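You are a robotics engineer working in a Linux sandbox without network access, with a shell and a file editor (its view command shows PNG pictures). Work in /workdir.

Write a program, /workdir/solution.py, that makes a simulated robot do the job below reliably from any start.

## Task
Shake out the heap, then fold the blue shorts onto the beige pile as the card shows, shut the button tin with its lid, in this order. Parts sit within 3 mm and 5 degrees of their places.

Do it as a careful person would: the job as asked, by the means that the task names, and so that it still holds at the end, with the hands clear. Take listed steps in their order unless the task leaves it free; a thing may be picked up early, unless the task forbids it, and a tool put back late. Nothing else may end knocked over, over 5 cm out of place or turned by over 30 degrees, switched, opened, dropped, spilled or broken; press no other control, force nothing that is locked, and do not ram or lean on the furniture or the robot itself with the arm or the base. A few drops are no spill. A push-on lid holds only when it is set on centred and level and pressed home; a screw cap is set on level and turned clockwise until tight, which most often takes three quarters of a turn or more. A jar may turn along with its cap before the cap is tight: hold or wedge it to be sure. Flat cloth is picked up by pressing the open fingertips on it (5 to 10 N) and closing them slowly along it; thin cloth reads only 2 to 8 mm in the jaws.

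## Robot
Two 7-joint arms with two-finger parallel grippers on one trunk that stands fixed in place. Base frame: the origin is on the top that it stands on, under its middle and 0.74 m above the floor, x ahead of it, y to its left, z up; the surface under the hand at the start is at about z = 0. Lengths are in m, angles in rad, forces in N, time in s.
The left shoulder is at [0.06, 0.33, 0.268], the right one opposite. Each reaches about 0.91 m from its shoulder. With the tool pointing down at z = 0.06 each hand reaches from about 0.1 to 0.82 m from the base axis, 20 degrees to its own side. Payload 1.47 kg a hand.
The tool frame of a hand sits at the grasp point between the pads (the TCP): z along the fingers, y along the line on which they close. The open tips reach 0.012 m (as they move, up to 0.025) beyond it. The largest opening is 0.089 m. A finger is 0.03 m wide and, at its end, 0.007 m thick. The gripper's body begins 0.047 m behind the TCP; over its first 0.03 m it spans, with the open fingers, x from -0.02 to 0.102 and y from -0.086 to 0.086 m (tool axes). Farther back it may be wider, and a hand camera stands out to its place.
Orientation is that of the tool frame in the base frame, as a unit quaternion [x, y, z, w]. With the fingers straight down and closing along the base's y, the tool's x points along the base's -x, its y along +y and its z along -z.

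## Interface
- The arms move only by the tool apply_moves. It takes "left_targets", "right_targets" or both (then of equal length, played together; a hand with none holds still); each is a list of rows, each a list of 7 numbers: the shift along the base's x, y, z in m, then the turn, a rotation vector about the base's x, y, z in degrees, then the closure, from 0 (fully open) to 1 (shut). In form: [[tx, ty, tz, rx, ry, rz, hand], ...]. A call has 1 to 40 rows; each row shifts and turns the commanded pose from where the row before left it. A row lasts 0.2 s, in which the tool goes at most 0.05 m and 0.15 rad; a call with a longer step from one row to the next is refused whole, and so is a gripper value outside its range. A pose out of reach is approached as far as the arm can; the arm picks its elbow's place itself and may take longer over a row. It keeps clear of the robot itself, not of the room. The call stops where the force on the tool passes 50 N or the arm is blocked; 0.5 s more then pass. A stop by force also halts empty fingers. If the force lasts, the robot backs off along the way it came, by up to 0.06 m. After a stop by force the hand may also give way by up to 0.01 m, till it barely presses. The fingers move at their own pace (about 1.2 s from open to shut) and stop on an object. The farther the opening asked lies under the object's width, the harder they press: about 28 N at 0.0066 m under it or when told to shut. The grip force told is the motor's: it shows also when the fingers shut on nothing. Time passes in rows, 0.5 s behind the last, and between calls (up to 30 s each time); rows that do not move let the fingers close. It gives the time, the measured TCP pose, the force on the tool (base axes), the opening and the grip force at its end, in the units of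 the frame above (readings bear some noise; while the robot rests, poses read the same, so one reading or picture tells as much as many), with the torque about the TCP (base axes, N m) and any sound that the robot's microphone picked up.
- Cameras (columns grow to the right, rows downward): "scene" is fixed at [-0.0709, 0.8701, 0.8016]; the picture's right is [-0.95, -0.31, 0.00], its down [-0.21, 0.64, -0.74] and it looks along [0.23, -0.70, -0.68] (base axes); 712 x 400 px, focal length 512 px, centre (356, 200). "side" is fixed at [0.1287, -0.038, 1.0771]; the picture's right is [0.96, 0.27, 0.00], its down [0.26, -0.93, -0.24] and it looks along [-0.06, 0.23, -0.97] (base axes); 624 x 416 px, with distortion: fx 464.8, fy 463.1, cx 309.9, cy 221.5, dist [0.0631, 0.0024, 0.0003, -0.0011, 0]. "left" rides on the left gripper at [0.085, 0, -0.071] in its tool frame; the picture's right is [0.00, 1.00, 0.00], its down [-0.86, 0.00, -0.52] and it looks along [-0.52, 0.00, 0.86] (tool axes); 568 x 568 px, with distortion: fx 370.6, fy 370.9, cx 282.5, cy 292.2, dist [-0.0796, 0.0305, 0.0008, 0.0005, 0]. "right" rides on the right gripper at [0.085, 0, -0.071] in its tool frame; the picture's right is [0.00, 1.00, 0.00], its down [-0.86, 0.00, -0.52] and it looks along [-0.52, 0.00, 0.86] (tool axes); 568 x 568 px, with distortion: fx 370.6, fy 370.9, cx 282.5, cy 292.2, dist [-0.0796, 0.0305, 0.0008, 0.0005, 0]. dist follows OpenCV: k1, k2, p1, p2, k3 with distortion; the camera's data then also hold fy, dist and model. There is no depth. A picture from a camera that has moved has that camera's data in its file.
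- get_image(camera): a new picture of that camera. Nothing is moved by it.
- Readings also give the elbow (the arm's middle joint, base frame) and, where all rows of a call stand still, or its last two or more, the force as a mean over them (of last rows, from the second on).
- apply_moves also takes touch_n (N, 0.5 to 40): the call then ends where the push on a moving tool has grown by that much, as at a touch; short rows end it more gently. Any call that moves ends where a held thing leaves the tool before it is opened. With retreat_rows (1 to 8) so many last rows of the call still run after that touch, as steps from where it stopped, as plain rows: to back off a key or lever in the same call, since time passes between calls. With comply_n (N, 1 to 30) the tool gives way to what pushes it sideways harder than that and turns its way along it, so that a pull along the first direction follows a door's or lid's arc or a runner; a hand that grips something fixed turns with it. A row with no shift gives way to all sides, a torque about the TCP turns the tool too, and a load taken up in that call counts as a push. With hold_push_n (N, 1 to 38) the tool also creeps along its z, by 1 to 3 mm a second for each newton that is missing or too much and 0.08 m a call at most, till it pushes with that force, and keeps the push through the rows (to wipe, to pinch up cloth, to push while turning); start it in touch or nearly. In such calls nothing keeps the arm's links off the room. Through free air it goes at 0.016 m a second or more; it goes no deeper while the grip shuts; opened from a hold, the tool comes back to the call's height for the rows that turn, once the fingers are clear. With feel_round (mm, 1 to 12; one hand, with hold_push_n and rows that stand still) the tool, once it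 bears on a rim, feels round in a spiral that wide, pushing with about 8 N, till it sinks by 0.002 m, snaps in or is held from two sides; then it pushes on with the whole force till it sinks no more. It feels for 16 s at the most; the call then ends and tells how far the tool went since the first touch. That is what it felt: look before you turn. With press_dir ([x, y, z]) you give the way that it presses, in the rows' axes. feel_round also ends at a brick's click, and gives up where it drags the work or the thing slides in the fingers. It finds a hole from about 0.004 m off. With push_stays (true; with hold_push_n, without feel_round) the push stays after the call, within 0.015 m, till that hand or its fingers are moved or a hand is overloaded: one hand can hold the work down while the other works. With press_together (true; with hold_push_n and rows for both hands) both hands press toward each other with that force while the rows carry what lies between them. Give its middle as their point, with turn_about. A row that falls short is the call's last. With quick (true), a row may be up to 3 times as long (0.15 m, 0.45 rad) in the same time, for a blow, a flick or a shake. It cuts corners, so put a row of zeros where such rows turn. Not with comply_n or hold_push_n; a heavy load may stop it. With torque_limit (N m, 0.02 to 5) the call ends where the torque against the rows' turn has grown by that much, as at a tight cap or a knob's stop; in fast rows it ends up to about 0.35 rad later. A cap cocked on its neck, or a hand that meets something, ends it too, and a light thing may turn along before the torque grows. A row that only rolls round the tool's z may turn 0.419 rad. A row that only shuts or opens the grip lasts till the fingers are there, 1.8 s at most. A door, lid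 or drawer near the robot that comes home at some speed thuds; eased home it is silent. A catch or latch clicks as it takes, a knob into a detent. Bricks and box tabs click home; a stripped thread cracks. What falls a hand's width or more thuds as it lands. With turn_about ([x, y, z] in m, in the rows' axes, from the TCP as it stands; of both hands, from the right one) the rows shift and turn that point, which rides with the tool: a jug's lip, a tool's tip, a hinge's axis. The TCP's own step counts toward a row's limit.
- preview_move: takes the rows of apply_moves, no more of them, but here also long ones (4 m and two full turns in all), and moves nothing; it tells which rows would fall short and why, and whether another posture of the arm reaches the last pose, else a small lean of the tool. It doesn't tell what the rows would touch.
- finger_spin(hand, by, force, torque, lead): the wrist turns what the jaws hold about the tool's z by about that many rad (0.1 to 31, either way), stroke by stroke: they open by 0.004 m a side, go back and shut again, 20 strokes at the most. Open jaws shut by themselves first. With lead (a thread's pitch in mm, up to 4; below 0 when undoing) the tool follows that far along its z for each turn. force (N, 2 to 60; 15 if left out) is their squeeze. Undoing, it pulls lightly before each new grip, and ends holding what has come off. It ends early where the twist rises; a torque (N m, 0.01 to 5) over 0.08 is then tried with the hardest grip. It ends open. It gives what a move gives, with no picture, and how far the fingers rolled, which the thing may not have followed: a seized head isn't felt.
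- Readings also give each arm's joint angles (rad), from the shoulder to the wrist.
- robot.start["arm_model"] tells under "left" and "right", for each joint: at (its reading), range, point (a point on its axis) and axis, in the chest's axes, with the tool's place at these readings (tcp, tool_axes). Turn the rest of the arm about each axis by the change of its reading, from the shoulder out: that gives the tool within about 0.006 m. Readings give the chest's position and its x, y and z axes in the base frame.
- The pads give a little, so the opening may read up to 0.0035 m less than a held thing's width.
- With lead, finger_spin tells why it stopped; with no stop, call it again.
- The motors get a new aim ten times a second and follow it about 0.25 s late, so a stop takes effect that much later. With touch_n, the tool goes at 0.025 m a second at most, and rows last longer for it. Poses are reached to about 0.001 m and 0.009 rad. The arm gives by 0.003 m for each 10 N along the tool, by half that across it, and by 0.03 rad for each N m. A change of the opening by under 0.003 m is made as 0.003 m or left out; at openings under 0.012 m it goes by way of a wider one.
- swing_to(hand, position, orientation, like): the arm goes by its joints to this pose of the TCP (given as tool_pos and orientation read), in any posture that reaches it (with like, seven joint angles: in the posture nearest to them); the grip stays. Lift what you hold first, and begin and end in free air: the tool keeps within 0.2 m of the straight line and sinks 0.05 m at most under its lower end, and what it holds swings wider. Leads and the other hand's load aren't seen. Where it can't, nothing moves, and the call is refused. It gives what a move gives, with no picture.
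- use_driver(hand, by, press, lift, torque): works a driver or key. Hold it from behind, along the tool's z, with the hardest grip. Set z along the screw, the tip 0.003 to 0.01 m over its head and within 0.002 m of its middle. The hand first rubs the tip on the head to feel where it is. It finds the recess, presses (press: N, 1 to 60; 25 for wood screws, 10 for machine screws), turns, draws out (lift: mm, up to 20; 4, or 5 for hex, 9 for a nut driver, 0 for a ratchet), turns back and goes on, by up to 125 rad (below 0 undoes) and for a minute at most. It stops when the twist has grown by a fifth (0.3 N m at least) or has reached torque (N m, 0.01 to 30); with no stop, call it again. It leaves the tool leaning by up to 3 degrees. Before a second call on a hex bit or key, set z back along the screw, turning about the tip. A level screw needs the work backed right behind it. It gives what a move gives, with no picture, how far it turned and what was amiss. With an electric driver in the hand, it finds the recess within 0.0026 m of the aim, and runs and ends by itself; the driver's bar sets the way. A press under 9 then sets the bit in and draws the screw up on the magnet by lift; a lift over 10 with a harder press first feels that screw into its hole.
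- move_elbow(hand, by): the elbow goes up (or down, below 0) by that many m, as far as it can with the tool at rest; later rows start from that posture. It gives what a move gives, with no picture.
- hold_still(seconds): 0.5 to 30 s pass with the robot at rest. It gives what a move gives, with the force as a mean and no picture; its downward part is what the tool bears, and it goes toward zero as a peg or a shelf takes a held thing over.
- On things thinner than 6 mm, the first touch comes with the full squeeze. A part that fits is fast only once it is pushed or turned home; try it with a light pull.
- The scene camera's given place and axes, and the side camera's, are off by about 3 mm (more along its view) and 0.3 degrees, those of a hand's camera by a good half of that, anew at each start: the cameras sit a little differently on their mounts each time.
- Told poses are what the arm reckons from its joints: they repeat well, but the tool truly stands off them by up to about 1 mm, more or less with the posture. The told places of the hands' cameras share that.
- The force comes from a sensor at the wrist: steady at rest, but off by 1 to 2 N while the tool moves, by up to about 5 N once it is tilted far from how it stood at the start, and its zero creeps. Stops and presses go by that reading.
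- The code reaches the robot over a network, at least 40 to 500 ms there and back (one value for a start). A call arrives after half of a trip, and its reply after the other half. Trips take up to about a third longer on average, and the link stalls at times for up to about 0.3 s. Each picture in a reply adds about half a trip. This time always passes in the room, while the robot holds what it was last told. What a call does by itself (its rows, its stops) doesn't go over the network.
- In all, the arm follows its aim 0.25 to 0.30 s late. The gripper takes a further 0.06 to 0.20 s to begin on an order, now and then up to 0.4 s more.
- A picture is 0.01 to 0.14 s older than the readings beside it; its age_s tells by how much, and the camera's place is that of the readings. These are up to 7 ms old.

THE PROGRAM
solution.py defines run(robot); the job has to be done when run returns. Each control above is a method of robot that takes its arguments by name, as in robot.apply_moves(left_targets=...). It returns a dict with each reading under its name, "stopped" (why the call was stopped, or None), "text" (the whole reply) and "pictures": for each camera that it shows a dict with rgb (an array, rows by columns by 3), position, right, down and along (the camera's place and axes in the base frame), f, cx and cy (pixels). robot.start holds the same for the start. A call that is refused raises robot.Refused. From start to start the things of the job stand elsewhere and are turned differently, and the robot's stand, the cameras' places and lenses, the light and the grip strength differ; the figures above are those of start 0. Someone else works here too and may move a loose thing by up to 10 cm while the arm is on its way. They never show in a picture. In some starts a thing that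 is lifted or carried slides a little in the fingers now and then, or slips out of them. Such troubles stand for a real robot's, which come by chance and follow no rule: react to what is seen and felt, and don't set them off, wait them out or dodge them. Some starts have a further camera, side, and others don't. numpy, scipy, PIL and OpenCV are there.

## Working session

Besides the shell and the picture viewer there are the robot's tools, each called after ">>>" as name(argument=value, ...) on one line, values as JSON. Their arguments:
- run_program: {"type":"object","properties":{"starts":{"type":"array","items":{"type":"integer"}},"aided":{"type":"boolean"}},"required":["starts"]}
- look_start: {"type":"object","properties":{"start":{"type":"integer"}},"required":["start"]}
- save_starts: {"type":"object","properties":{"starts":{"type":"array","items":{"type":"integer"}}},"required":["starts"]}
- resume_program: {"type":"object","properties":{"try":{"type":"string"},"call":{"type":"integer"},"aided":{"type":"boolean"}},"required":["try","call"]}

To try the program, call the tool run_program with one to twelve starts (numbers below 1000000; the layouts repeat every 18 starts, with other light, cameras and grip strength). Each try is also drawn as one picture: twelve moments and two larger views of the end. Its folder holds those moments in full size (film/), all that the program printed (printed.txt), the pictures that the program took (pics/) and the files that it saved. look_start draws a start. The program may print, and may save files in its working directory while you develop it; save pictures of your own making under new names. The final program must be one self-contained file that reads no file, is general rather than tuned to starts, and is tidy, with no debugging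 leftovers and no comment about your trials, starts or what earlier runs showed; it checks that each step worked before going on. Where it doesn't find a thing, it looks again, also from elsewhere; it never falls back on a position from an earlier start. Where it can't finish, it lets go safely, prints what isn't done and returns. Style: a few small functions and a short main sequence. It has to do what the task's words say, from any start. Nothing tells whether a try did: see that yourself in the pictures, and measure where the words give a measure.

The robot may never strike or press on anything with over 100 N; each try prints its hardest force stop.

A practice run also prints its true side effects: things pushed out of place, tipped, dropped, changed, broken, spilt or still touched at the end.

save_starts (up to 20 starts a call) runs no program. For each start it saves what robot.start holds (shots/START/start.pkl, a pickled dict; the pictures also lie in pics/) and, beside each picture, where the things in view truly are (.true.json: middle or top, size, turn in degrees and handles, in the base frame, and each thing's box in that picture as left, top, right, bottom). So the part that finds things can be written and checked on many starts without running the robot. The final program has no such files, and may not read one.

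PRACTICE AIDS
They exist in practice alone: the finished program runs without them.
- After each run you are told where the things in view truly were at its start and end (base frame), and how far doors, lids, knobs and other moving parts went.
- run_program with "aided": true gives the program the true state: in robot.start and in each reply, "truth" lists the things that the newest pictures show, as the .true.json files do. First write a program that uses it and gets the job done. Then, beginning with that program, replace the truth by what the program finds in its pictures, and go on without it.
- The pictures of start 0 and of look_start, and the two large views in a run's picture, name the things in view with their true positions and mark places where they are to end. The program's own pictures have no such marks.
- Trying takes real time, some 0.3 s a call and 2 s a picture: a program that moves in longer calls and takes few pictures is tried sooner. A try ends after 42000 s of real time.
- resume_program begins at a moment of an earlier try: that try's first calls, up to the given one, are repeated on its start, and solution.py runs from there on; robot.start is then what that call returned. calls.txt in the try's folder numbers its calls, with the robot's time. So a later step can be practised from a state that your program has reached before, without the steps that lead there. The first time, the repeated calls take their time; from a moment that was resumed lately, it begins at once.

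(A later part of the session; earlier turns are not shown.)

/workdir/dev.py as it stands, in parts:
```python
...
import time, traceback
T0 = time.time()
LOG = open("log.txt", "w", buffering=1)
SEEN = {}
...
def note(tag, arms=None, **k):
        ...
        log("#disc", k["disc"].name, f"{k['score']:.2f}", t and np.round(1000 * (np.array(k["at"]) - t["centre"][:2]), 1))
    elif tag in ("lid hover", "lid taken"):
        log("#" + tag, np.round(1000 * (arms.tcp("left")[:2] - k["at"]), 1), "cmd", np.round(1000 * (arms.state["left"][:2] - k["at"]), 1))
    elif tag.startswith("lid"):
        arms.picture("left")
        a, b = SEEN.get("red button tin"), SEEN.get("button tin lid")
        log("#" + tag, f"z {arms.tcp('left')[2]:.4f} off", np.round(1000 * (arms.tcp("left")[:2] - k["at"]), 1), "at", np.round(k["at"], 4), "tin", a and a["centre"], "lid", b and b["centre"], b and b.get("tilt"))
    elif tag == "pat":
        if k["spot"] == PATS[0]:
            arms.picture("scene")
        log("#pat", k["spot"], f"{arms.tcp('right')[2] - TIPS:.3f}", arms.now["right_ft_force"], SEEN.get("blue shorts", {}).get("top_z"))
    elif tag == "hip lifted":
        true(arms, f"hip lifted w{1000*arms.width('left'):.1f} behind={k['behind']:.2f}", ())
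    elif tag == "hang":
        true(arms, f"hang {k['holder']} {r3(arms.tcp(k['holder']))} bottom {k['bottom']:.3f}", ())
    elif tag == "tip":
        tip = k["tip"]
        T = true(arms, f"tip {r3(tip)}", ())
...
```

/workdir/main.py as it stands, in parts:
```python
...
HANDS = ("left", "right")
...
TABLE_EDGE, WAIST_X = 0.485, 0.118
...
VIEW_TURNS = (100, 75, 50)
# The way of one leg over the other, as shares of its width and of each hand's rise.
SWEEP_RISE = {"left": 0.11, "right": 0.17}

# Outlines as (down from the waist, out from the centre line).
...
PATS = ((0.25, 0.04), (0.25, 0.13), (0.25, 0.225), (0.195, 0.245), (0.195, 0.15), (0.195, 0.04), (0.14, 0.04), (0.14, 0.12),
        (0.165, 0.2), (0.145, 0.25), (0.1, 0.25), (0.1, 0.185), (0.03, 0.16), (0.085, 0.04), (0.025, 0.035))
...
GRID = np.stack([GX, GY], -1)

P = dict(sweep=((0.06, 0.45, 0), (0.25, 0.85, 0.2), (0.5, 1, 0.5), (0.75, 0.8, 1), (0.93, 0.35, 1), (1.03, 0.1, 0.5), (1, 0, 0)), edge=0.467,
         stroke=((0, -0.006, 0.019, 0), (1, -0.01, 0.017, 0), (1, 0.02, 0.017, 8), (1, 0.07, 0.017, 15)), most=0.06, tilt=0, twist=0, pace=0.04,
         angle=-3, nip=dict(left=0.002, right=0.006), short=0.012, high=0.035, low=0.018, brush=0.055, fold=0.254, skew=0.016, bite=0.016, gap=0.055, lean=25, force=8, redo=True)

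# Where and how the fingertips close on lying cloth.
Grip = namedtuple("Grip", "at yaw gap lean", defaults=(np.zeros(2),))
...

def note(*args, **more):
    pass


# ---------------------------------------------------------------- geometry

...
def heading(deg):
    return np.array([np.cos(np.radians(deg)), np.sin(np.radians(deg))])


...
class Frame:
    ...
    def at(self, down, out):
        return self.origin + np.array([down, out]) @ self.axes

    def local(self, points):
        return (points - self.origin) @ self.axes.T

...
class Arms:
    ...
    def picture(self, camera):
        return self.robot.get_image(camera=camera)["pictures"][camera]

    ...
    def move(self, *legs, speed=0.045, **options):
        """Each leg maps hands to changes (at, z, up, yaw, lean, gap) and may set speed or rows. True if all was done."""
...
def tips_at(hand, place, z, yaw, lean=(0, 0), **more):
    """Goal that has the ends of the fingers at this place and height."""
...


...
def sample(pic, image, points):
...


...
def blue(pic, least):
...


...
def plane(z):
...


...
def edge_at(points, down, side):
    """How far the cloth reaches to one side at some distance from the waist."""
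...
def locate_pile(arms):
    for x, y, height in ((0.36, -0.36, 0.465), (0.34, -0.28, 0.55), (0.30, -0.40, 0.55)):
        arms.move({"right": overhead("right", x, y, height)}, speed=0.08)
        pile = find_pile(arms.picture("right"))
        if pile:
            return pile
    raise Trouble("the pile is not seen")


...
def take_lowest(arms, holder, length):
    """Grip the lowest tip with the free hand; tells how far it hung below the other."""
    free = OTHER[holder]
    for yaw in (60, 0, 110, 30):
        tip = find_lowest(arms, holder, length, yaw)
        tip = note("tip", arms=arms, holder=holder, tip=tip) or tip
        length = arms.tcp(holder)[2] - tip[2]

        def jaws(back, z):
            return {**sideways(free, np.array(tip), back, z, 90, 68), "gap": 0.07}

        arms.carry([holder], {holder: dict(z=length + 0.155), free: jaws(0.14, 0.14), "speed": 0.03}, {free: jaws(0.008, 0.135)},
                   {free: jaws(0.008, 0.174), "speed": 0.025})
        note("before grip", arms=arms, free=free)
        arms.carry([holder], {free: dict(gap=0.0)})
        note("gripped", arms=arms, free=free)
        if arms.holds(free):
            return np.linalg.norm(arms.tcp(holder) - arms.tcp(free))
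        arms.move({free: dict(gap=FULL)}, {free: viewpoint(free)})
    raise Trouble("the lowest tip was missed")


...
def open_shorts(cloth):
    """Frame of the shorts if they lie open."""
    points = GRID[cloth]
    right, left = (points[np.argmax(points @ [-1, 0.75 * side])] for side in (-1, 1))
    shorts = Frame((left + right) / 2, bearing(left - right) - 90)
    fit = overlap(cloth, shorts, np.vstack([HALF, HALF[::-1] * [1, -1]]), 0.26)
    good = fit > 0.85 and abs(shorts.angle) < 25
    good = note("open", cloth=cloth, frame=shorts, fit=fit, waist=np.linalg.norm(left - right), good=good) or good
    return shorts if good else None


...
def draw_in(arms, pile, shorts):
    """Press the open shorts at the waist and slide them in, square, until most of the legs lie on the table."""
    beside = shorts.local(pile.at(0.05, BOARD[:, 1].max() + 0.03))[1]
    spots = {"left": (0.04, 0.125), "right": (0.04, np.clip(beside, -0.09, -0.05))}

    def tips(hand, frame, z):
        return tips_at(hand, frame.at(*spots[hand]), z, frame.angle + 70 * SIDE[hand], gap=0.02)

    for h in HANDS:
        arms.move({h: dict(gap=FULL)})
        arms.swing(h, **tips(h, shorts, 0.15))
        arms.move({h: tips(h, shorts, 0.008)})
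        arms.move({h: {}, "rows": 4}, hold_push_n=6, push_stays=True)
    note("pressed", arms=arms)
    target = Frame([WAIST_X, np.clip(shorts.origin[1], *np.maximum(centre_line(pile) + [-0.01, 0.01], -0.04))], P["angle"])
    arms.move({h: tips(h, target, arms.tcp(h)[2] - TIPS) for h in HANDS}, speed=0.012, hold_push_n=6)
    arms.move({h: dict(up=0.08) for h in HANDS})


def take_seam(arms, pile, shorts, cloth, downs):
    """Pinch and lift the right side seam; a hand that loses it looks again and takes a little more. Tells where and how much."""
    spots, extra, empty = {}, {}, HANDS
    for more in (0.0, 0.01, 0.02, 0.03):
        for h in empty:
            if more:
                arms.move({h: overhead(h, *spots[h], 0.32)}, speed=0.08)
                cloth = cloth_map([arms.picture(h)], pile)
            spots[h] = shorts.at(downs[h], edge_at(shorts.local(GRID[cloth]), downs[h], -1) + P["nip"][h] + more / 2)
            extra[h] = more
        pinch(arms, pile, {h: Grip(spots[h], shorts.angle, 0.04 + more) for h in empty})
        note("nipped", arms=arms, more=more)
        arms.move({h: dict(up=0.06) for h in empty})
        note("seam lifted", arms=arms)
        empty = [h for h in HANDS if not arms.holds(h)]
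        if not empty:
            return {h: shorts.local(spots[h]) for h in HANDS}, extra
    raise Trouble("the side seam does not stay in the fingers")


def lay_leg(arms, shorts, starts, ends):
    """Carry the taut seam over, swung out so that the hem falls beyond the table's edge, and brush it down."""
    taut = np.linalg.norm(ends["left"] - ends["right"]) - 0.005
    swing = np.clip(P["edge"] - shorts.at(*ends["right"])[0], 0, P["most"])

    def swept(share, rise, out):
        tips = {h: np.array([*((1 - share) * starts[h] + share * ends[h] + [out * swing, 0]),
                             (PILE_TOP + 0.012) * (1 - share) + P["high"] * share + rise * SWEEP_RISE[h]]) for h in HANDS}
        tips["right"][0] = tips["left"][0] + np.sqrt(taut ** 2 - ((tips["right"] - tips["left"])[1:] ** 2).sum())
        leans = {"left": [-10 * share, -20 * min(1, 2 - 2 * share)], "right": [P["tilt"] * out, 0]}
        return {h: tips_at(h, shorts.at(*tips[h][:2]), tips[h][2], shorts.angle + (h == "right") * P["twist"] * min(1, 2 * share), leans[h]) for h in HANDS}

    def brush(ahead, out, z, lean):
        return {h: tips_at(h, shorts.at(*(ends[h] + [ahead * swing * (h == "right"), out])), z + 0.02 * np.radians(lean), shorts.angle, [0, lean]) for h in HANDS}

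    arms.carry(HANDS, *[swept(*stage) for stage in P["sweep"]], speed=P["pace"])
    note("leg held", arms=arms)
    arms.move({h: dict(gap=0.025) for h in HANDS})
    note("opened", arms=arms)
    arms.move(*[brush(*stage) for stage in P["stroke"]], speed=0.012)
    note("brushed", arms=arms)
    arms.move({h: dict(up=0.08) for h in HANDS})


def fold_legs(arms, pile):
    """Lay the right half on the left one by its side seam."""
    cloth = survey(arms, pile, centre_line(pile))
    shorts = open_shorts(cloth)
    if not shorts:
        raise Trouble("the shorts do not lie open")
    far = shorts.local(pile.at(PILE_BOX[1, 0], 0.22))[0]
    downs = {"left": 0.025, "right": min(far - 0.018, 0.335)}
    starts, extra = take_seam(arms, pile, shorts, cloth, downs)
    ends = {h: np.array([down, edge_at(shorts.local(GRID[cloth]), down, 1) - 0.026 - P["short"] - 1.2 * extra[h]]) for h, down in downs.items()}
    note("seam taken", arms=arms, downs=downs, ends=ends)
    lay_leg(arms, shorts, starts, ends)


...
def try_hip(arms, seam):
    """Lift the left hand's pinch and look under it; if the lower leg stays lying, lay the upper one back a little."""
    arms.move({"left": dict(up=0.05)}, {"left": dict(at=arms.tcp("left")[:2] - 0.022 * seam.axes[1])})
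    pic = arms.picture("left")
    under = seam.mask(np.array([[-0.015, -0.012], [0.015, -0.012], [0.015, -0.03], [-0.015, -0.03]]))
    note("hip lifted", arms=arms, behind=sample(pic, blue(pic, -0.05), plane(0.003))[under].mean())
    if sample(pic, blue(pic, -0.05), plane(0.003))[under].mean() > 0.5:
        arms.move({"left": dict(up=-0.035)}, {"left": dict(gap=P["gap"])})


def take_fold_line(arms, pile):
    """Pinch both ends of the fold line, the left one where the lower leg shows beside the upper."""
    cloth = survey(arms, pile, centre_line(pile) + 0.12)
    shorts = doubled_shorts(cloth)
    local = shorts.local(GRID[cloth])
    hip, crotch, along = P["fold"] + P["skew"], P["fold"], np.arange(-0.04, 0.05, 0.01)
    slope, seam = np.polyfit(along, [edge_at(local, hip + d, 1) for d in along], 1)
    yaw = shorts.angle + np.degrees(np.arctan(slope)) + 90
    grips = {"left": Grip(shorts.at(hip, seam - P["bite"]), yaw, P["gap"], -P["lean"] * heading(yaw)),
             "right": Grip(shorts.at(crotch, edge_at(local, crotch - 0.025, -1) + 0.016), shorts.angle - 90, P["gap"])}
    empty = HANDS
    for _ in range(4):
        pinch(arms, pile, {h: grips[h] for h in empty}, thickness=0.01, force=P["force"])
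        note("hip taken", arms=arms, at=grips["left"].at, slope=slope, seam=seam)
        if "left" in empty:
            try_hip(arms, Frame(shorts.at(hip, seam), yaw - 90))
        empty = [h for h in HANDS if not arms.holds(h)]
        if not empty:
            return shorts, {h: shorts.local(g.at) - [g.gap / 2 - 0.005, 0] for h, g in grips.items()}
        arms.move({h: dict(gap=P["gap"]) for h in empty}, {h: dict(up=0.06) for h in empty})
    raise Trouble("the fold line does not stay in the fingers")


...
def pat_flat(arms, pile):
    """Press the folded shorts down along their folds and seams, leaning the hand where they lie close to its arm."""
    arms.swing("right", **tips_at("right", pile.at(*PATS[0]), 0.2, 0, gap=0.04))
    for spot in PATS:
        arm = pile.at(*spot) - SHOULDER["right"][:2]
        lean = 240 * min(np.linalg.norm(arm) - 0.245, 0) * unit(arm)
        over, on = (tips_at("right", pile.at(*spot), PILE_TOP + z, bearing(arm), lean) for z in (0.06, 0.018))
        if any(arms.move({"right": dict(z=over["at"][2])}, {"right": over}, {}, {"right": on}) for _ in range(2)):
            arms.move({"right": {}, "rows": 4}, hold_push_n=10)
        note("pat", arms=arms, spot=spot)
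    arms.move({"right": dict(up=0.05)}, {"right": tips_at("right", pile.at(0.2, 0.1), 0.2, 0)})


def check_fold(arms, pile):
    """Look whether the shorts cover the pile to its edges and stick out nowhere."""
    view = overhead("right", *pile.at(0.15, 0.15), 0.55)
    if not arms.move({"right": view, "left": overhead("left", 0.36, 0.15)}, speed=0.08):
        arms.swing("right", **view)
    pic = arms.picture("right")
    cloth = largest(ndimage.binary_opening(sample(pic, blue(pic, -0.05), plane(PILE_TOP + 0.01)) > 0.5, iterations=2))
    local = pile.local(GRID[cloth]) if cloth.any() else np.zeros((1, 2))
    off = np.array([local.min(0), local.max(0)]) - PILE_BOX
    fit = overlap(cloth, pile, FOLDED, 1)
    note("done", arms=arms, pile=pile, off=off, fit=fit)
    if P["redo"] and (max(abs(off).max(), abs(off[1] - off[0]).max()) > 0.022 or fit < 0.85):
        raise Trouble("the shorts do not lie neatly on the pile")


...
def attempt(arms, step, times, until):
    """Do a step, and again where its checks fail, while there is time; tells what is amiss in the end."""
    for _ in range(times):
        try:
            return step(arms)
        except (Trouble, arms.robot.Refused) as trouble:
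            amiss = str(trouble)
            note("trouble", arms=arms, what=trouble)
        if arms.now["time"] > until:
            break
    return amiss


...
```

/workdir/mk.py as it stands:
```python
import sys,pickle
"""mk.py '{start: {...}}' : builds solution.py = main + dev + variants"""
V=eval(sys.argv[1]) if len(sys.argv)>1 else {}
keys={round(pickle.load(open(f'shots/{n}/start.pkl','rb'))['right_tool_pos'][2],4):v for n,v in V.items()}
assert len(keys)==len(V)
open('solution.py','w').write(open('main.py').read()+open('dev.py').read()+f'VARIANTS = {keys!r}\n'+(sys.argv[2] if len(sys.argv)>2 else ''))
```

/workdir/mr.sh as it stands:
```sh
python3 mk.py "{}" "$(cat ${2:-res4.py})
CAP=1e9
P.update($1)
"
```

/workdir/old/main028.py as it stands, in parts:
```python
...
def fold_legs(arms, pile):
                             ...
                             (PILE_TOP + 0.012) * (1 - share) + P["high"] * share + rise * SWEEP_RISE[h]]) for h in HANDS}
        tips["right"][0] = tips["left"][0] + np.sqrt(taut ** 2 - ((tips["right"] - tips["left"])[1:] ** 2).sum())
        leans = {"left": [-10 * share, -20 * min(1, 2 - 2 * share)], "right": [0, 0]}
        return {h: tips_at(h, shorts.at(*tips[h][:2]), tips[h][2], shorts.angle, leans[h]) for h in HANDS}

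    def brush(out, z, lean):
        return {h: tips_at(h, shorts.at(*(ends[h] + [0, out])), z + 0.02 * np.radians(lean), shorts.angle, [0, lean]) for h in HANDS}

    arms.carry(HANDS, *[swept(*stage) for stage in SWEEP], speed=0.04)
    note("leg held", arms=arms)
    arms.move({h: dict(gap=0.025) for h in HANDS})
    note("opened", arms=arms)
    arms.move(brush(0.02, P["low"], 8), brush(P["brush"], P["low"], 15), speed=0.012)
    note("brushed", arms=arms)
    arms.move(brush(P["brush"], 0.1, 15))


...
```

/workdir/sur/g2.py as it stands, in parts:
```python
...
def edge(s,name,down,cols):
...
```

View /workdir/v/a.png

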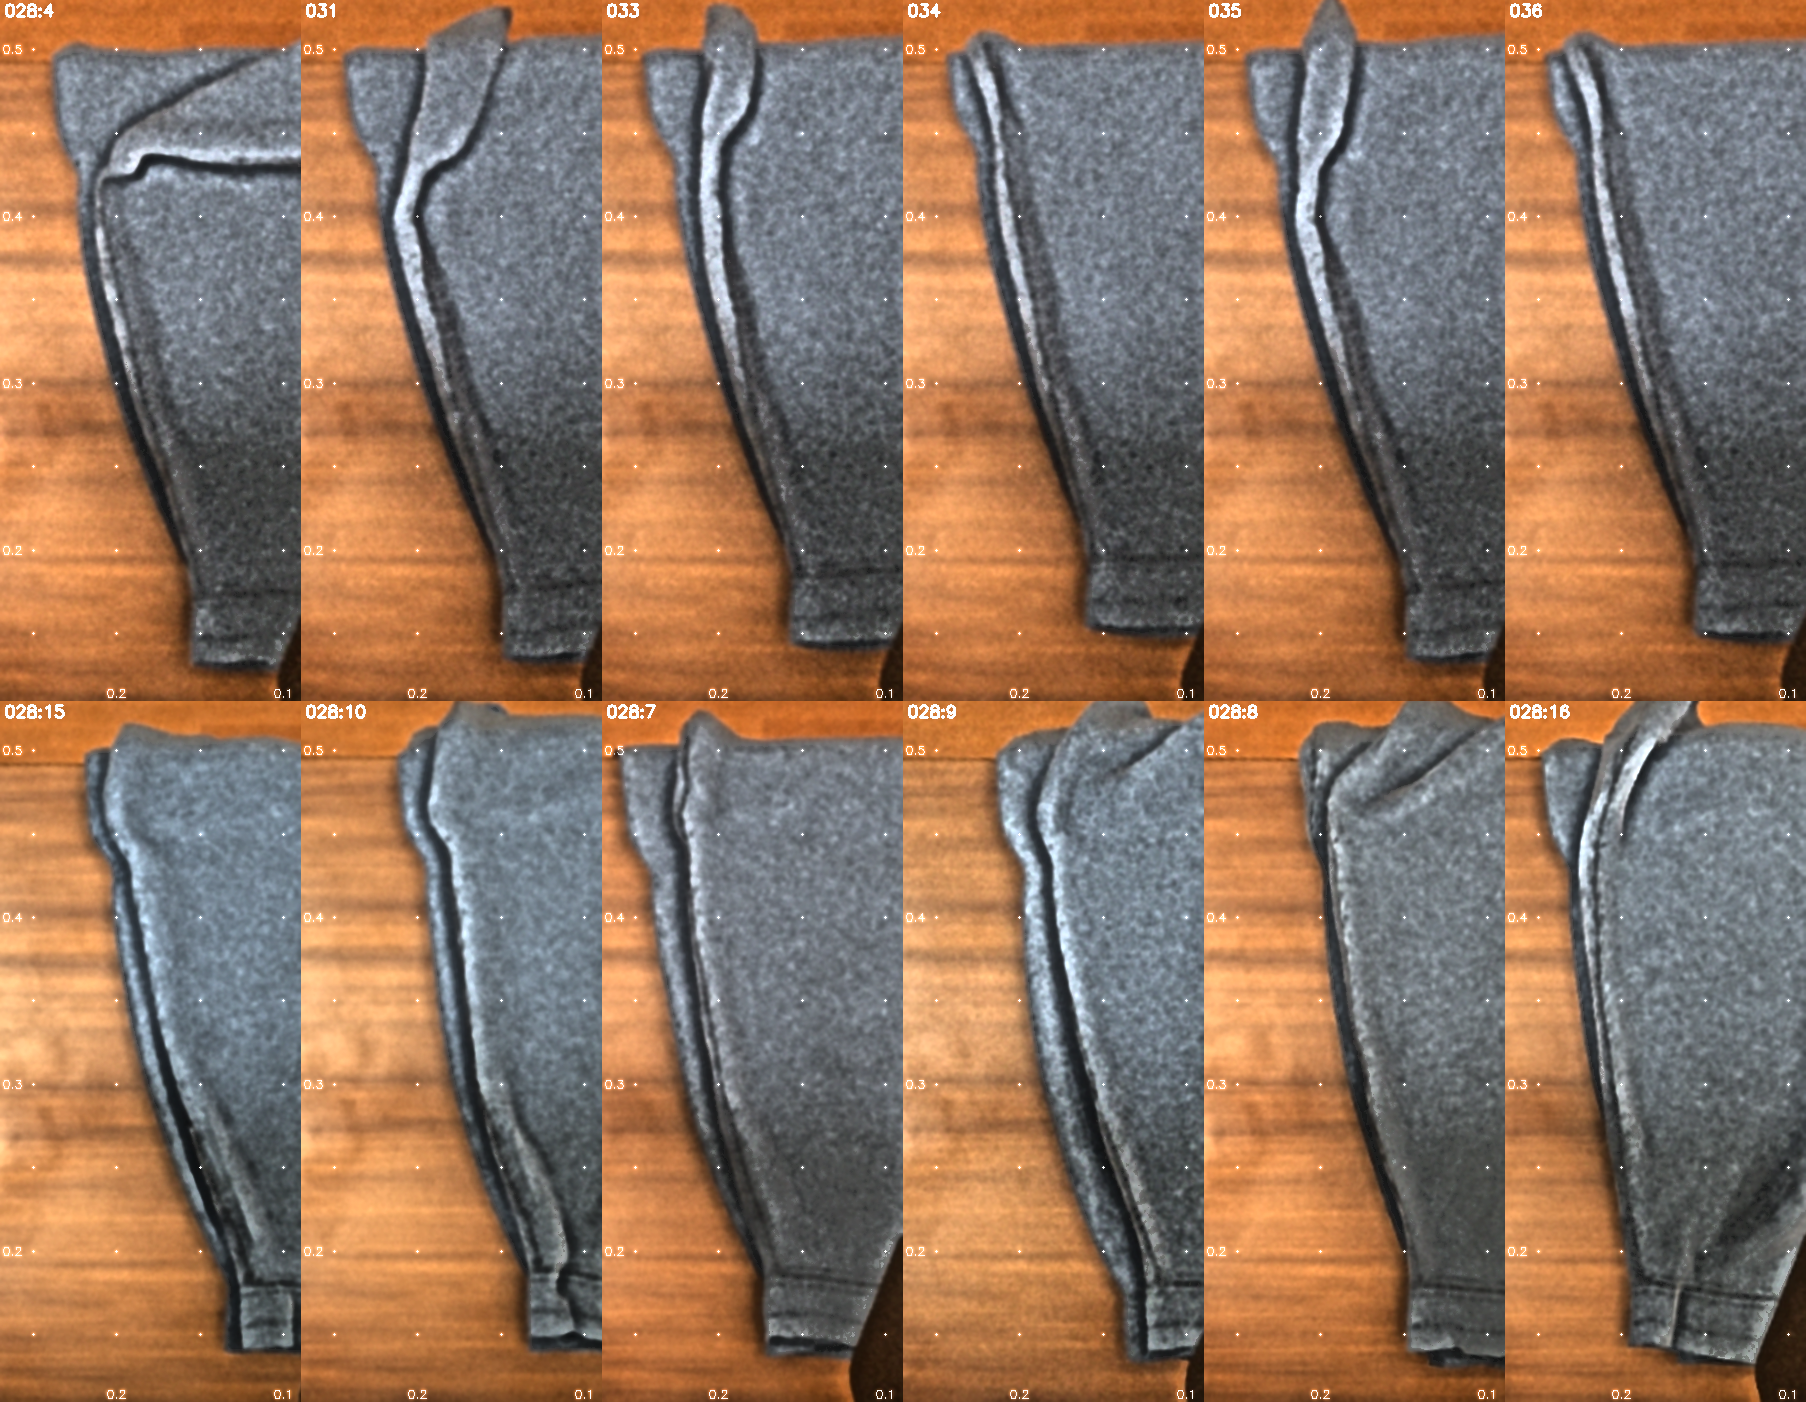

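```bash
cd /workdir; python3 - <<'E'
s=open('main.py').read()
s=s.replace('for z in (0.06, 0.018))','for z in (0.06, P["pat"][0]))').replace('''arms.move({"right": {}, "rows": 4}, hold_push_n=10)''','''arms.move({"right": {}, "rows": P["pat"][1]}, hold_push_n=P["pat"][2])''')
s=s.replace("most=0.06,","most=0.06, pat=(0.018, 4, 10),")
open('main.py','w').write(s)
d=open('dev.py').read()
d=d.replace('''        if k["spot"] == PATS[0]:
            arms.picture("scene")''','''        arms.picture("right")''')
open('dev.py','w').write(d)
r=open('res4.py').read()
r+='''        P["pat"] = (0.012, 4, 16)
        pat_flat(arms, pile)
        SEEN["dones"] = 1
        check_fold(arms, pile)
'''
open('res4.py','w').write(r)
E
./mr.sh "dict(on=2,redo=False,edge=0.465,stroke=((0.75, 0.0, 0.018, 3), (1, 0.025, 0.018, 8), (1, 0.066, 0.018, 15)))"; python3 -c "import solution"
```

```text
(no output)
```

>>> resume_program(try="028_start4", call=86, aided=true)

```text
start 4: the program ran to its end; ended at 333 s after 153 calls; force stops 0; side effects: none; picture: runs/037_start4/film.png
truly, at the start (base frame, m): blue shorts middle [0.285, 0.035, 0.031], its own corners (two of the hem, then the upper outer ends) [[0.333, 0.024, 0.001], [0.321, 0.154, 0.002], [0.218, 0.158, 0.006], [0.196, 0.008, 0.004]], the middle of its top edge [0.26, 0.102, 0.001], 18% lying open; red button tin middle [0.253, 0.478, 0.018], turned 66.0 degrees; button tin lid middle [0.374, 0.494, 0.016], turned 59.0 degrees; lid mat middle [0.374, 0.494, 0.004], turned 59.0 degrees
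truly, at the end (base frame, m): blue shorts middle [0.333, -0.376, 0.05], its own corners (two of the hem, then the upper outer ends) [[0.21, -0.237, 0.041], [0.255, -0.275, 0.042], [0.197, -0.326, 0.066], [0.2, -0.318, 0.048]], the middle of its top edge [0.196, -0.496, 0.047], 30% lying open; red button tin middle [0.253, 0.478, 0.018], turned 66.0 degrees; button tin lid middle [0.374, 0.494, 0.016], turned 59.0 degrees; folded shorts middle [0.314, -0.358, 0.032], turned 97.0 degrees; folded shorts middle [0.307, -0.353, 0.016], turned 95.0 degrees
finished
```

```bash
cd /workdir; grep -E "^#(pat|corners|[0-9]+ (done|hip))|OFF.*reach|stopped" runs/037_start4/log.txt | cut -c1-200
```

```text
#14 hip taken w2.3 9.2 at=[0.40651437 0.20380825] slope=0.18111064022401333 seam=0.2540584331150362 TRUE [[0.517,0.237,-0.111],[0.57,0.167,-0.068],[0.165,0.135,0.031],[0.156,0.129,0.014]] neck [0.16,-
#16 hip lifted w2.3 behind=0.67 TRUE [[0.514,0.226,-0.121],[0.566,0.164,-0.066],[0.166,0.138,0.03],[0.156,0.129,0.013]] neck [0.16,-0.037,0.021] open 0.37 top 0.064 
#21 hip taken w4.9 8.8 at=[0.40651437 0.20380825] slope=0.18111064022401333 seam=0.2540584331150362 TRUE [[0.522,0.236,-0.105],[0.566,0.165,-0.086],[0.19,0.162,0.028],[0.178,0.154,0.013]] neck [0.162,
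#23 hip lifted w4.3 behind=0.00 TRUE [[0.516,0.24,-0.093],[0.565,0.17,-0.08],[0.193,0.168,0.027],[0.182,0.16,0.012]] neck [0.164,-0.005,0.019] open 0.35 top 0.08 
  #25 t176.7 r1193 | l [0.333,0.213,0.401] w4.3 F[0.2,-2.4,-0.5] OFF [-0.001,-0.03,-0.003] 0.00 q[0.72,-0.59,-0.2,2.06,-0.11,1.66,2.14] | r [0.321,-0.021,0.399] w6.8 F[-0.6,2.4,-1.6] q[1.5,-0.26,-0.52
#corners over pile [[111,274,144],[154,237,148],[55,185,143],[94,192,129]]
#corners on pile [[47,284,44],[85,239,42],[18,192,70],[27,204,50]]
#35 done pile [0.197,-0.524] 7.0 off [[1,-9],[-2,-20]] fit 0.876 TRUE [[0.209,-0.236,0.043],[0.253,-0.276,0.042],[0.191,-0.331,0.07],[0.199,-0.318,0.05]] neck [0.194,-0.494,0.05] open 0.29 top 0.087 
#corners [[47,284,43],[86,239,42],[18,192,70],[27,204,50]] top 0.087
#pat (0.25,0.04) 0.049 [-0.6,1.5,7.5] 0.087
#pat (0.25,0.13) 0.050 [-0.8,-0.2,5.9] 0.087
#pat (0.25,0.225) 0.049 [-1.5,0.1,4.6] 0.08
#pat (0.195,0.245) 0.050 [-1.8,-0.1,4.2] 0.076
#pat (0.195,0.15) 0.049 [-4.3,-0.4,10.3] 0.079
#pat (0.195,0.04) 0.048 [-3.3,0.8,9.5] 0.081
#pat (0.14,0.04) 0.047 [-3.3,1.9,10.3] 0.081
#pat (0.14,0.12) 0.048 [-4.0,1.1,10.5] 0.081
#pat (0.165,0.2) 0.050 [-3.8,0.4,8.0] 0.077
#pat (0.145,0.25) 0.046 [-1.9,-1.3,8.4] 0.074
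#pat (0.1,0.25) 0.045 [-2.4,-2.4,12.5] 0.078
#pat (0.1,0.185) 0.050 [-2.3,0.4,10.4] 0.077
#pat (0.03,0.16) 0.050 [0.3,1.4,10.9] 0.078
#pat (0.085,0.04) 0.047 [-2.8,2.3,10.4] 0.078
#pat (0.025,0.035) 0.046 [-0.6,3.0,12.2] 0.078
  #82 t250.8 r2656 | r [0.232,-0.479,0.125] w40.0 F[-0.4,-0.1,-0.5] OFF [-0.152,-0.079,-0.099] 0.72 q[-0.41,-0.7,-0.32,2.91,-0.24,1.02,0.2] stopped in row 3 (right hand): the held thing left the tool;
#87 done pile [0.197,-0.524] 7.0 off [[3,-8],[0,-18]] fit 0.883 TRUE [[0.209,-0.237,0.041],[0.254,-0.275,0.042],[0.195,-0.328,0.066],[0.199,-0.318,0.048]] neck [0.195,-0.496,0.047] open 0.3 top 0.078 
#corners [[47,283,41],[87,240,42],[22,195,66],[27,204,48]] top 0.078
#pat (0.25,0.04) 0.048 [-3.6,0.6,14.0] 0.078
#pat (0.25,0.13) 0.048 [-3.8,-0.9,15.9] 0.078
#pat (0.25,0.225) 0.046 [-3.2,-2.6,15.1] 0.074
  #102 t276.0 r2977 | r [0.386,-0.263,0.117] w39.2 F[-0.8,0.2,-0.3] OFF [0.025,-0.006,0.041] 0.03 q[0.25,-0.28,-0.06,2.68,-0.01,0.74,-0.0] stopped in row 4 (right hand): the held thing left the tool; 
#pat (0.195,0.245) 0.047 [-3.0,-4.1,13.3] 0.071
  #106 t280.1 r3059 | r [0.36,-0.266,0.118] w39.2 F[-0.7,0.1,-0.5] OFF [-0.012,0.085,0.042] 0.28 q[0.25,-0.38,-0.04,2.76,-0.01,0.76,0.0] stopped in row 3 (right hand): the held thing left the tool; th
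#pat (0.195,0.15) 0.048 [-6.2,1.0,15.8] 0.074
#pat (0.195,0.04) 0.047 [-5.0,2.8,16.1] 0.074
#pat (0.14,0.04) 0.047 [-4.1,4.1,15.4] 0.074
#pat (0.14,0.12) 0.048 [-4.9,1.8,15.6] 0.074
#pat (0.165,0.2) 0.048 [-5.8,1.3,16.2] 0.071
#pat (0.145,0.25) 0.044 [-1.2,-3.0,12.4] 0.072
  #125 t302.7 r3548 | r [0.275,-0.262,0.118] w39.2 F[-0.8,0.5,-0.5] OFF [0.006,0.001,0.042] 0.03 q[0.3,-0.66,0.0,2.93,0.01,0.97,-0.01] stopped in row 3 (right hand): the held thing left the tool; the 
#pat (0.1,0.25) 0.045 [-4.1,-4.4,17.1] 0.075
  #129 t307.0 r3615 | r [0.269,-0.286,0.118] w39.2 F[-0.5,0.4,-0.1] OFF [-0.008,0.042,0.042] 0.21 q[0.23,-0.68,-0.04,2.94,-0.01,1.02,-0.01] stopped in row 4 (right hand): the held thing left the tool;
#pat (0.1,0.185) 0.050 [-4.5,1.5,17.0] 0.075
#pat (0.03,0.16) 0.049 [-5.1,4.5,19.0] 0.075
  #136 t315.2 r3767 | r [0.23,-0.392,0.119] w39.2 F[-0.3,0.4,0.1] OFF [-0.046,0.082,0.043] 0.40 q[-0.13,-0.66,-0.18,2.9,-0.15,1.19,0.13] stopped in row 4 (right hand): the held thing left the tool; th
#pat (0.085,0.04) 0.047 [-3.6,4.7,16.0] 0.075
  #140 t320.2 r3840 | r [0.245,-0.481,0.118] w39.2 F[-0.8,0.3,-0.1] OFF [0.026,0.007,0.042] 0.11 q[-0.41,-0.68,-0.31,2.93,-0.24,0.92,0.19] stopped in row 4 (right hand): the held thing left the tool; 
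#pat (0.025,0.035) 0.045 [-1.1,5.5,16.8] 0.075
  #144 t324.4 r3899 | r [0.233,-0.478,0.122] w39.2 F[-0.5,0.3,-0.2] OFF [-0.151,-0.078,-0.102] 0.72 q[-0.42,-0.69,-0.3,2.92,-0.23,1.0,0.2] stopped in row 3 (right hand): the held thing left the tool; 
#149 done pile [0.197,-0.524] 7.0 off [[4,-10],[1,-18]] fit 0.873 TRUE [[0.21,-0.237,0.041],[0.255,-0.275,0.042],[0.197,-0.326,0.066],[0.2,-0.318,0.048]] neck [0.196,-0.496,0.047] open 0.3 top 0.075 
#corners [[48,283,41],[88,240,42],[24,197,66],[28,204,48]] top 0.075
```

```bash
cd /workdir; cp main.py old/main037.py; python3 - <<'E'
s=open('main.py').read()
def rep(a,b):
    global s
    assert s.count(a)==1,(s.count(a),a)
    s=s.replace(a,b)
i=s.index('P = dict('); j=s.index('# Where and how the fingertips')
s=s[:i]+s[j:]
rep('''# The way of one leg over the other, as shares of its width and of each hand's rise.
SWEEP_RISE = {"left": 0.11, "right": 0.17}
''','''
# The way of one leg over the other, as shares of its width, of each hand's rise and of the swing to the table's edge.
SWEEP = ((0.06, 0.45, 0), (0.25, 0.85, 0.2), (0.5, 1, 0.5), (0.75, 0.8, 1), (0.93, 0.35, 1), (1.03, 0.1, 0.5), (1, 0, 0))
SWEEP_RISE = {"left": 0.11, "right": 0.17}
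# The stroke that unrolls the seam after it: share of that swing, way out, height and lean.
STROKE = ((0, -0.006, 0.019, 0), (1, -0.01, 0.017, 0), (1, 0.02, 0.017, 8), (1, 0.07, 0.017, 15))
SEAM_NIP = {"left": 0.002, "right": 0.006}
FOLD_LINE = {"left": 0.27, "right": 0.254}
FOLD_GAP = 0.055
''')
rep('''P["angle"])''','''-3)''')
rep('''P["nip"][h]''','''SEAM_NIP[h]''')
rep('''np.clip(P["edge"] - shorts.at(*ends["right"])[0], 0, P["most"])''','''np.clip(TABLE_EDGE - 0.018 - shorts.at(*ends["right"])[0], 0, 0.06)''')
rep('''P["high"] * share''','''0.035 * share''')
rep('''[P["tilt"] * out, 0]''','''[0, 0]''')
rep(''' + (h == "right") * P["twist"] * min(1, 2 * share)''','')
rep('''for stage in P["sweep"]], speed=P["pace"])''','''for stage in SWEEP], speed=0.04)''')
rep('''P["stroke"]''','STROKE')
rep('''    def brush(ahead, out, z, lean):
        return {h: tips_at(h, shorts.at(*(ends[h] + [ahead * swing * (h == "right"), out])), z + 0.02 * np.radians(lean), shorts.angle, [0, lean]) for h in HANDS}
''','''    def brush(ahead, out, z, lean):
        places = {"left": ends["left"] + [0, out], "right": ends["right"] + [ahead * swing, out]}
        return {h: tips_at(h, shorts.at(*places[h]), z + 0.02 * np.radians(lean), shorts.angle, [0, lean]) for h in HANDS}
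''')
rep('''    ends = {h: np.array([down, edge_at(shorts.local(GRID[cloth]), down, 1) - 0.026 - P["short"] - 1.2 * extra[h]]) for h, down in downs.items()}
''','''    local = shorts.local(GRID[cloth])
    ends = {h: np.array([down, edge_at(local, down, 1) - 0.04 - 1.2 * extra[h]]) for h, down in downs.items()}
''')
rep('''dict(gap=P["gap"])})


def take_fold''','''dict(gap=FOLD_GAP)})


def take_fold''')
rep('''P["fold"] + P["skew"], P["fold"],''','''FOLD_LINE["left"], FOLD_LINE["right"],''')
rep('''seam - P["bite"]), yaw, P["gap"], -P["lean"] * heading(yaw))''','''seam - 0.016), yaw, FOLD_GAP, -25 * heading(yaw))''')
rep('''shorts.angle - 90, P["gap"])''','''shorts.angle - 90, FOLD_GAP)''')
rep('''force=P["force"]''','force=8')
rep('''dict(gap=P["gap"]) for h in empty''','''dict(gap=FOLD_GAP) for h in empty''')
rep('''(0.06, P["pat"][0])''','(0.06, 0.014)')
rep('''"rows": P["pat"][1]}, hold_push_n=P["pat"][2])''','''"rows": 4}, hold_push_n=13)''')
rep('''if P["redo"] and (max(abs(off).max(), abs(off[1] - off[0]).max()) > 0.022 or fit < 0.85):''','''if max(abs(off).max(), abs(off[1] - off[0]).max()) > 0.022 or fit < 0.85:''')
rep('''    fold_legs(arms, pile)
    fold_onto_pile''','''    fold_legs(arms, pile)
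    pile = arms.pile = locate_pile(arms)
    fold_onto_pile''')
rep('''            amiss = str(trouble)
''','''            amiss = str(trouble)
            print(f"At {arms.now['time']:.0f} s: {amiss}.")
''')
rep('''    note("hip lifted", arms=arms, behind=sample(pic, blue(pic, -0.05), plane(0.003))[under].mean())
''','''    note("hip lifted", arms=arms, behind=sample(pic, blue(pic, -0.05), plane(0.003))[under].mean())
''')
assert 'P[' not in s.replace('NIP[','').replace('GAP[','')
open('main.py','w').write(s)
d=open('dev.py').read()
d=d.replace('T0 = time.time()','T0 = time.time()\nP = {}')
open('dev.py','w').write(d)
E
cat > strip.py <<'E'
"""main.py -> solution.py without the development notes"""
import re
s=open('main.py').read()
s=s.replace('''def note(*args, **more):
    pass


''','')
s=s.replace('''        tip = note("tip", arms=arms, holder=holder, tip=tip) or tip\n''','').replace('np.array(tip), back','tip, back')
a=s.index('    good = fit > 0.85'); b=s.index('    return shorts if good else None\n')
s=s[:a]+'    return shorts if fit > 0.85 and abs(shorts.angle) < 25 else None\n'+s[b+len('    return shorts if good else None\n'):]
s=re.sub(r'^ *note\(.*\)\n','',s,flags=re.M)
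assert 'note' not in s
open('solution.py','w').write(s)
E
python3 strip.py; python3 -m pyflakes solution.py 2>&1 | head; wc solution.py; awk 'length>135 {print FILENAME": "FNR": "length}' solution.py; sed -n '/^def take_seam/,/^# ---.*tin/p' solution.py
```

```text
python3.13: No module named pyflakes
  830  4965 39493 solution.py
solution.py: 323: 137
solution.py: 804: 142
def take_seam(arms, pile, shorts, cloth, downs):
    """Pinch and lift the right side seam; a hand that loses it looks again and takes a little more. Tells where and how much."""
    spots, extra, empty = {}, {}, HANDS
    for more in (0.0, 0.01, 0.02, 0.03):
        for h in empty:
            if more:
                arms.move({h: overhead(h, *spots[h], 0.32)}, speed=0.08)
                cloth = cloth_map([arms.picture(h)], pile)
            spots[h] = shorts.at(downs[h], edge_at(shorts.local(GRID[cloth]), downs[h], -1) + SEAM_NIP[h] + more / 2)
            extra[h] = more
        pinch(arms, pile, {h: Grip(spots[h], shorts.angle, 0.04 + more) for h in empty})
        arms.move({h: dict(up=0.06) for h in empty})
        empty = [h for h in HANDS if not arms.holds(h)]
        if not empty:
            return {h: shorts.local(spots[h]) for h in HANDS}, extra
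    raise Trouble("the side seam does not stay in the fingers")


def lay_leg(arms, shorts, starts, ends):
    """Carry the taut seam over, swung out so that the hem falls beyond the table's edge, and brush it down."""
    taut = np.linalg.norm(ends["left"] - ends["right"]) - 0.005
    swing = np.clip(TABLE_EDGE - 0.018 - shorts.at(*ends["right"])[0], 0, 0.06)

    def swept(share, rise, out):
        tips = {h: np.array([*((1 - share) * starts[h] + share * ends[h] + [out * swing, 0]),
                             (PILE_TOP + 0.012) * (1 - share) + 0.035 * share + rise * SWEEP_RISE[h]]) for h in HANDS}
        tips["right"][0] = tips["left"][0] + np.sqrt(taut ** 2 - ((tips["right"] - tips["left"])[1:] ** 2).sum())
        leans = {"left": [-10 * share, -20 * min(1, 2 - 2 * share)], "right": [0, 0]}
        return {h: tips_at(h, shorts.at(*tips[h][:2]), tips[h][2], shorts.angle, leans[h]) for h in HANDS}

    def brush(ahead, out, z, lean):
        places = {"left": ends["left"] + [0, out], "right": ends["right"] + [ahead * swing, out]}
        return {h: tips_at(h, shorts.at(*places[h]), z + 0.02 * np.radians(lean), shorts.angle, [0, lean]) for h in HANDS}

    arms.carry(HANDS, *[swept(*stage) for stage in SWEEP], speed=0.04)
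    arms.move({h: dict(gap=0.025) for h in HANDS})
    arms.move(*[brush(*stage) for stage in STROKE], speed=0.012)
    arms.move({h: dict(up=0.08) for h in HANDS})


def fold_legs(arms, pile):
    """Lay the right half on the left one by its side seam."""
    cloth = survey(arms, pile, centre_line(pile))
    shorts = open_shorts(cloth)
    if not shorts:
        raise Trouble("the shorts do not lie open")
    far = shorts.local(pile.at(PILE_BOX[1, 0], 0.22))[0]
    downs = {"left": 0.025, "right": min(far - 0.018, 0.335)}
    starts, extra = take_seam(arms, pile, shorts, cloth, downs)
    local = shorts.local(GRID[cloth])
    ends = {h: np.array([down, edge_at(local, down, 1) - 0.04 - 1.2 * extra[h]]) for h, down in downs.items()}
    lay_leg(arms, shorts, starts, ends)


def doubled_shorts(cloth):
    """Frame of the doubled shorts, with the origin at the waist end of their fold."""
    points = GRID[cloth]
    corner = points[np.argmax(points @ [-1, -1])]
    rough = Frame(corner, 0).local(points)
    downs = np.arange(0.04, 0.23, 0.02)
    slope, offset = np.polyfit(downs, [edge_at(rough, down, -1) for down in downs], 1)
    shorts = Frame(corner + [0, offset], np.degrees(np.arctan(slope)))
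    local = shorts.local(points)
    shorts = Frame(shorts.at(np.percentile(local[(local[:, 1] > 0.02) & (local[:, 1] < 0.17), 0], 1), 0), shorts.angle)
    fit = overlap(cloth, shorts, HALF, 0.3)
    if fit < 0.75:
        raise Trouble("the legs do not lie on each other")
    return shorts


def try_hip(arms, seam):
    """Lift the left hand's pinch and look under it; if the lower leg stays lying, lay the upper one back a little."""
    arms.move({"left": dict(up=0.05)}, {"left": dict(at=arms.tcp("left")[:2] - 0.022 * seam.axes[1])})
    pic = arms.picture("left")
    under = seam.mask(np.array([[-0.015, -0.012], [0.015, -0.012], [0.015, -0.03], [-0.015, -0.03]]))
    if sample(pic, blue(pic, -0.05), plane(0.003))[under].mean() > 0.5:
        arms.move({"left": dict(up=-0.035)}, {"left": dict(gap=FOLD_GAP)})


def take_fold_line(arms, pile):
    """Pinch both ends of the fold line, the left one where the lower leg shows beside the upper."""
    cloth = survey(arms, pile, centre_line(pile) + 0.12)
    shorts = doubled_shorts(cloth)
    local = shorts.local(GRID[cloth])
    hip, crotch, along = FOLD_LINE["left"], FOLD_LINE["right"], np.arange(-0.04, 0.05, 0.01)
    slope, seam = np.polyfit(along, [edge_at(local, hip + d, 1) for d in along], 1)
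    yaw = shorts.angle + np.degrees(np.arctan(slope)) + 90
    grips = {"left": Grip(shorts.at(hip, seam - 0.016), yaw, FOLD_GAP, -25 * heading(yaw)),
             "right": Grip(shorts.at(crotch, edge_at(local, crotch - 0.025, -1) + 0.016), shorts.angle - 90, FOLD_GAP)}
    empty = HANDS
    for _ in range(4):
        pinch(arms, pile, {h: grips[h] for h in empty}, thickness=0.01, force=8)
        if "left" in empty:
            try_hip(arms, Frame(shorts.at(hip, seam), yaw - 90))
        empty = [h for h in HANDS if not arms.holds(h)]
        if not empty:
            return shorts, {h: shorts.local(g.at) - [g.gap / 2 - 0.005, 0] for h, g in grips.items()}
        arms.move({h: dict(gap=FOLD_GAP) for h in empty}, {h: dict(up=0.06) for h in empty})
    raise Trouble("the fold line does not stay in the fingers")


def fold_onto_pile(arms, pile, shorts, spots):
    """Lift the doubled shorts by their fold line and draw them out on the pile, waistband on top."""

    def pair(frame, back, z, lean=0.0, wider=0.0, **more):
        return {**{h: tips_at(h, frame.at(spots[h][0] - back, spots[h][1] + wider * (h == "left")), z, frame.angle + 90 * SIDE[h],
                              -lean * frame.axes[0]) for h in HANDS}, **more}

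    arms.carry(HANDS, pair(shorts, 0.02, 0.18), pair(shorts, 0.05, 0.38))
    before = arms.tcp("left")
    arms.carry(HANDS, pair(shorts, 0.05, 0.38, wider=0.04), touch_n=3)
    spots["left"][1] += (arms.tcp("left") - before)[:2] @ shorts.axes[1] - 0.006
    target, reach = Frame(pile.at(0.012, 0), pile.angle + 2), np.mean([spot[0] for spot in spots.values()])

    def over(down, height, **more):
        return pair(target, reach - down, PILE_TOP + height, 30, **more)

    arms.carry(HANDS, pair(shorts, 0.05, 0.38), *shake(HANDS, 2, 0.06), over(0.1, reach + 0.08, speed=0.05), {"rows": 2})
    arms.carry(HANDS, over(-0.015, reach + 0.03, rows=5), {"rows": 2}, over(0.03, reach - 0.035), over(reach - 0.04, 0.07, speed=0.03),
               over(reach, 0.028, speed=0.02), speed=0.05)
    arms.move({h: dict(gap=0.05) for h in HANDS}, over(reach + 0.005, 0.045, speed=0.02), over(reach + 0.03, 0.16))


def pat_flat(arms, pile):
    """Press the folded shorts down along their folds and seams, leaning the hand where they lie close to its arm."""
    arms.swing("right", **tips_at("right", pile.at(*PATS[0]), 0.2, 0, gap=0.04))
    for spot in PATS:
        arm = pile.at(*spot) - SHOULDER["right"][:2]
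        lean = 240 * min(np.linalg.norm(arm) - 0.245, 0) * unit(arm)
        over, on = (tips_at("right", pile.at(*spot), PILE_TOP + z, bearing(arm), lean) for z in (0.06, 0.014))
        if any(arms.move({"right": dict(z=over["at"][2])}, {"right": over}, {}, {"right": on}) for _ in range(2)):
            arms.move({"right": {}, "rows": 4}, hold_push_n=13)
    arms.move({"right": dict(up=0.05)}, {"right": tips_at("right", pile.at(0.2, 0.1), 0.2, 0)})


def check_fold(arms, pile):
    """Look whether the shorts cover the pile to its edges and stick out nowhere."""
    view = overhead("right", *pile.at(0.15, 0.15), 0.55)
    if not arms.move({"right": view, "left": overhead("left", 0.36, 0.15)}, speed=0.08):
        arms.swing("right", **view)
    pic = arms.picture("right")
    cloth = largest(ndimage.binary_opening(sample(pic, blue(pic, -0.05), plane(PILE_TOP + 0.01)) > 0.5, iterations=2))
    local = pile.local(GRID[cloth]) if cloth.any() else np.zeros((1, 2))
    off = np.array([local.min(0), local.max(0)]) - PILE_BOX
    fit = overlap(cloth, pile, FOLDED, 1)
    if max(abs(off).max(), abs(off[1] - off[0]).max()) > 0.022 or fit < 0.85:
        raise Trouble("the shorts do not lie neatly on the pile")


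def regain(arms, pile):
    """Get the shorts into one hand, from wherever they are; tells which."""
    holders = [h for h in HANDS if arms.holds(h)]
    if len(holders) == 2:
        return hand_over(arms, min(HANDS, key=lambda h: arms.tcp(h)[2]), 0.2)
    arms.move({h: dict(gap=FULL) for h in HANDS if h not in holders}, {h: dict(z=max(arms.tcp(h)[2], 0.25)) for h in HANDS})
    return holders[0] if holders else take_heap(arms, pile)


def fold_shorts(arms):
    pile = arms.pile = arms.pile or locate_pile(arms)
    draw_in(arms, pile, shake_out(arms, pile, regain(arms, pile)))
    fold_legs(arms, pile)
    pile = arms.pile = locate_pile(arms)
    fold_onto_pile(arms, pile, *take_fold_line(arms, pile))
    check_fold(arms, pile)
    pat_flat(arms, pile)
    check_fold(arms, pile)


# ---------------------------------------------------------------- tin
```

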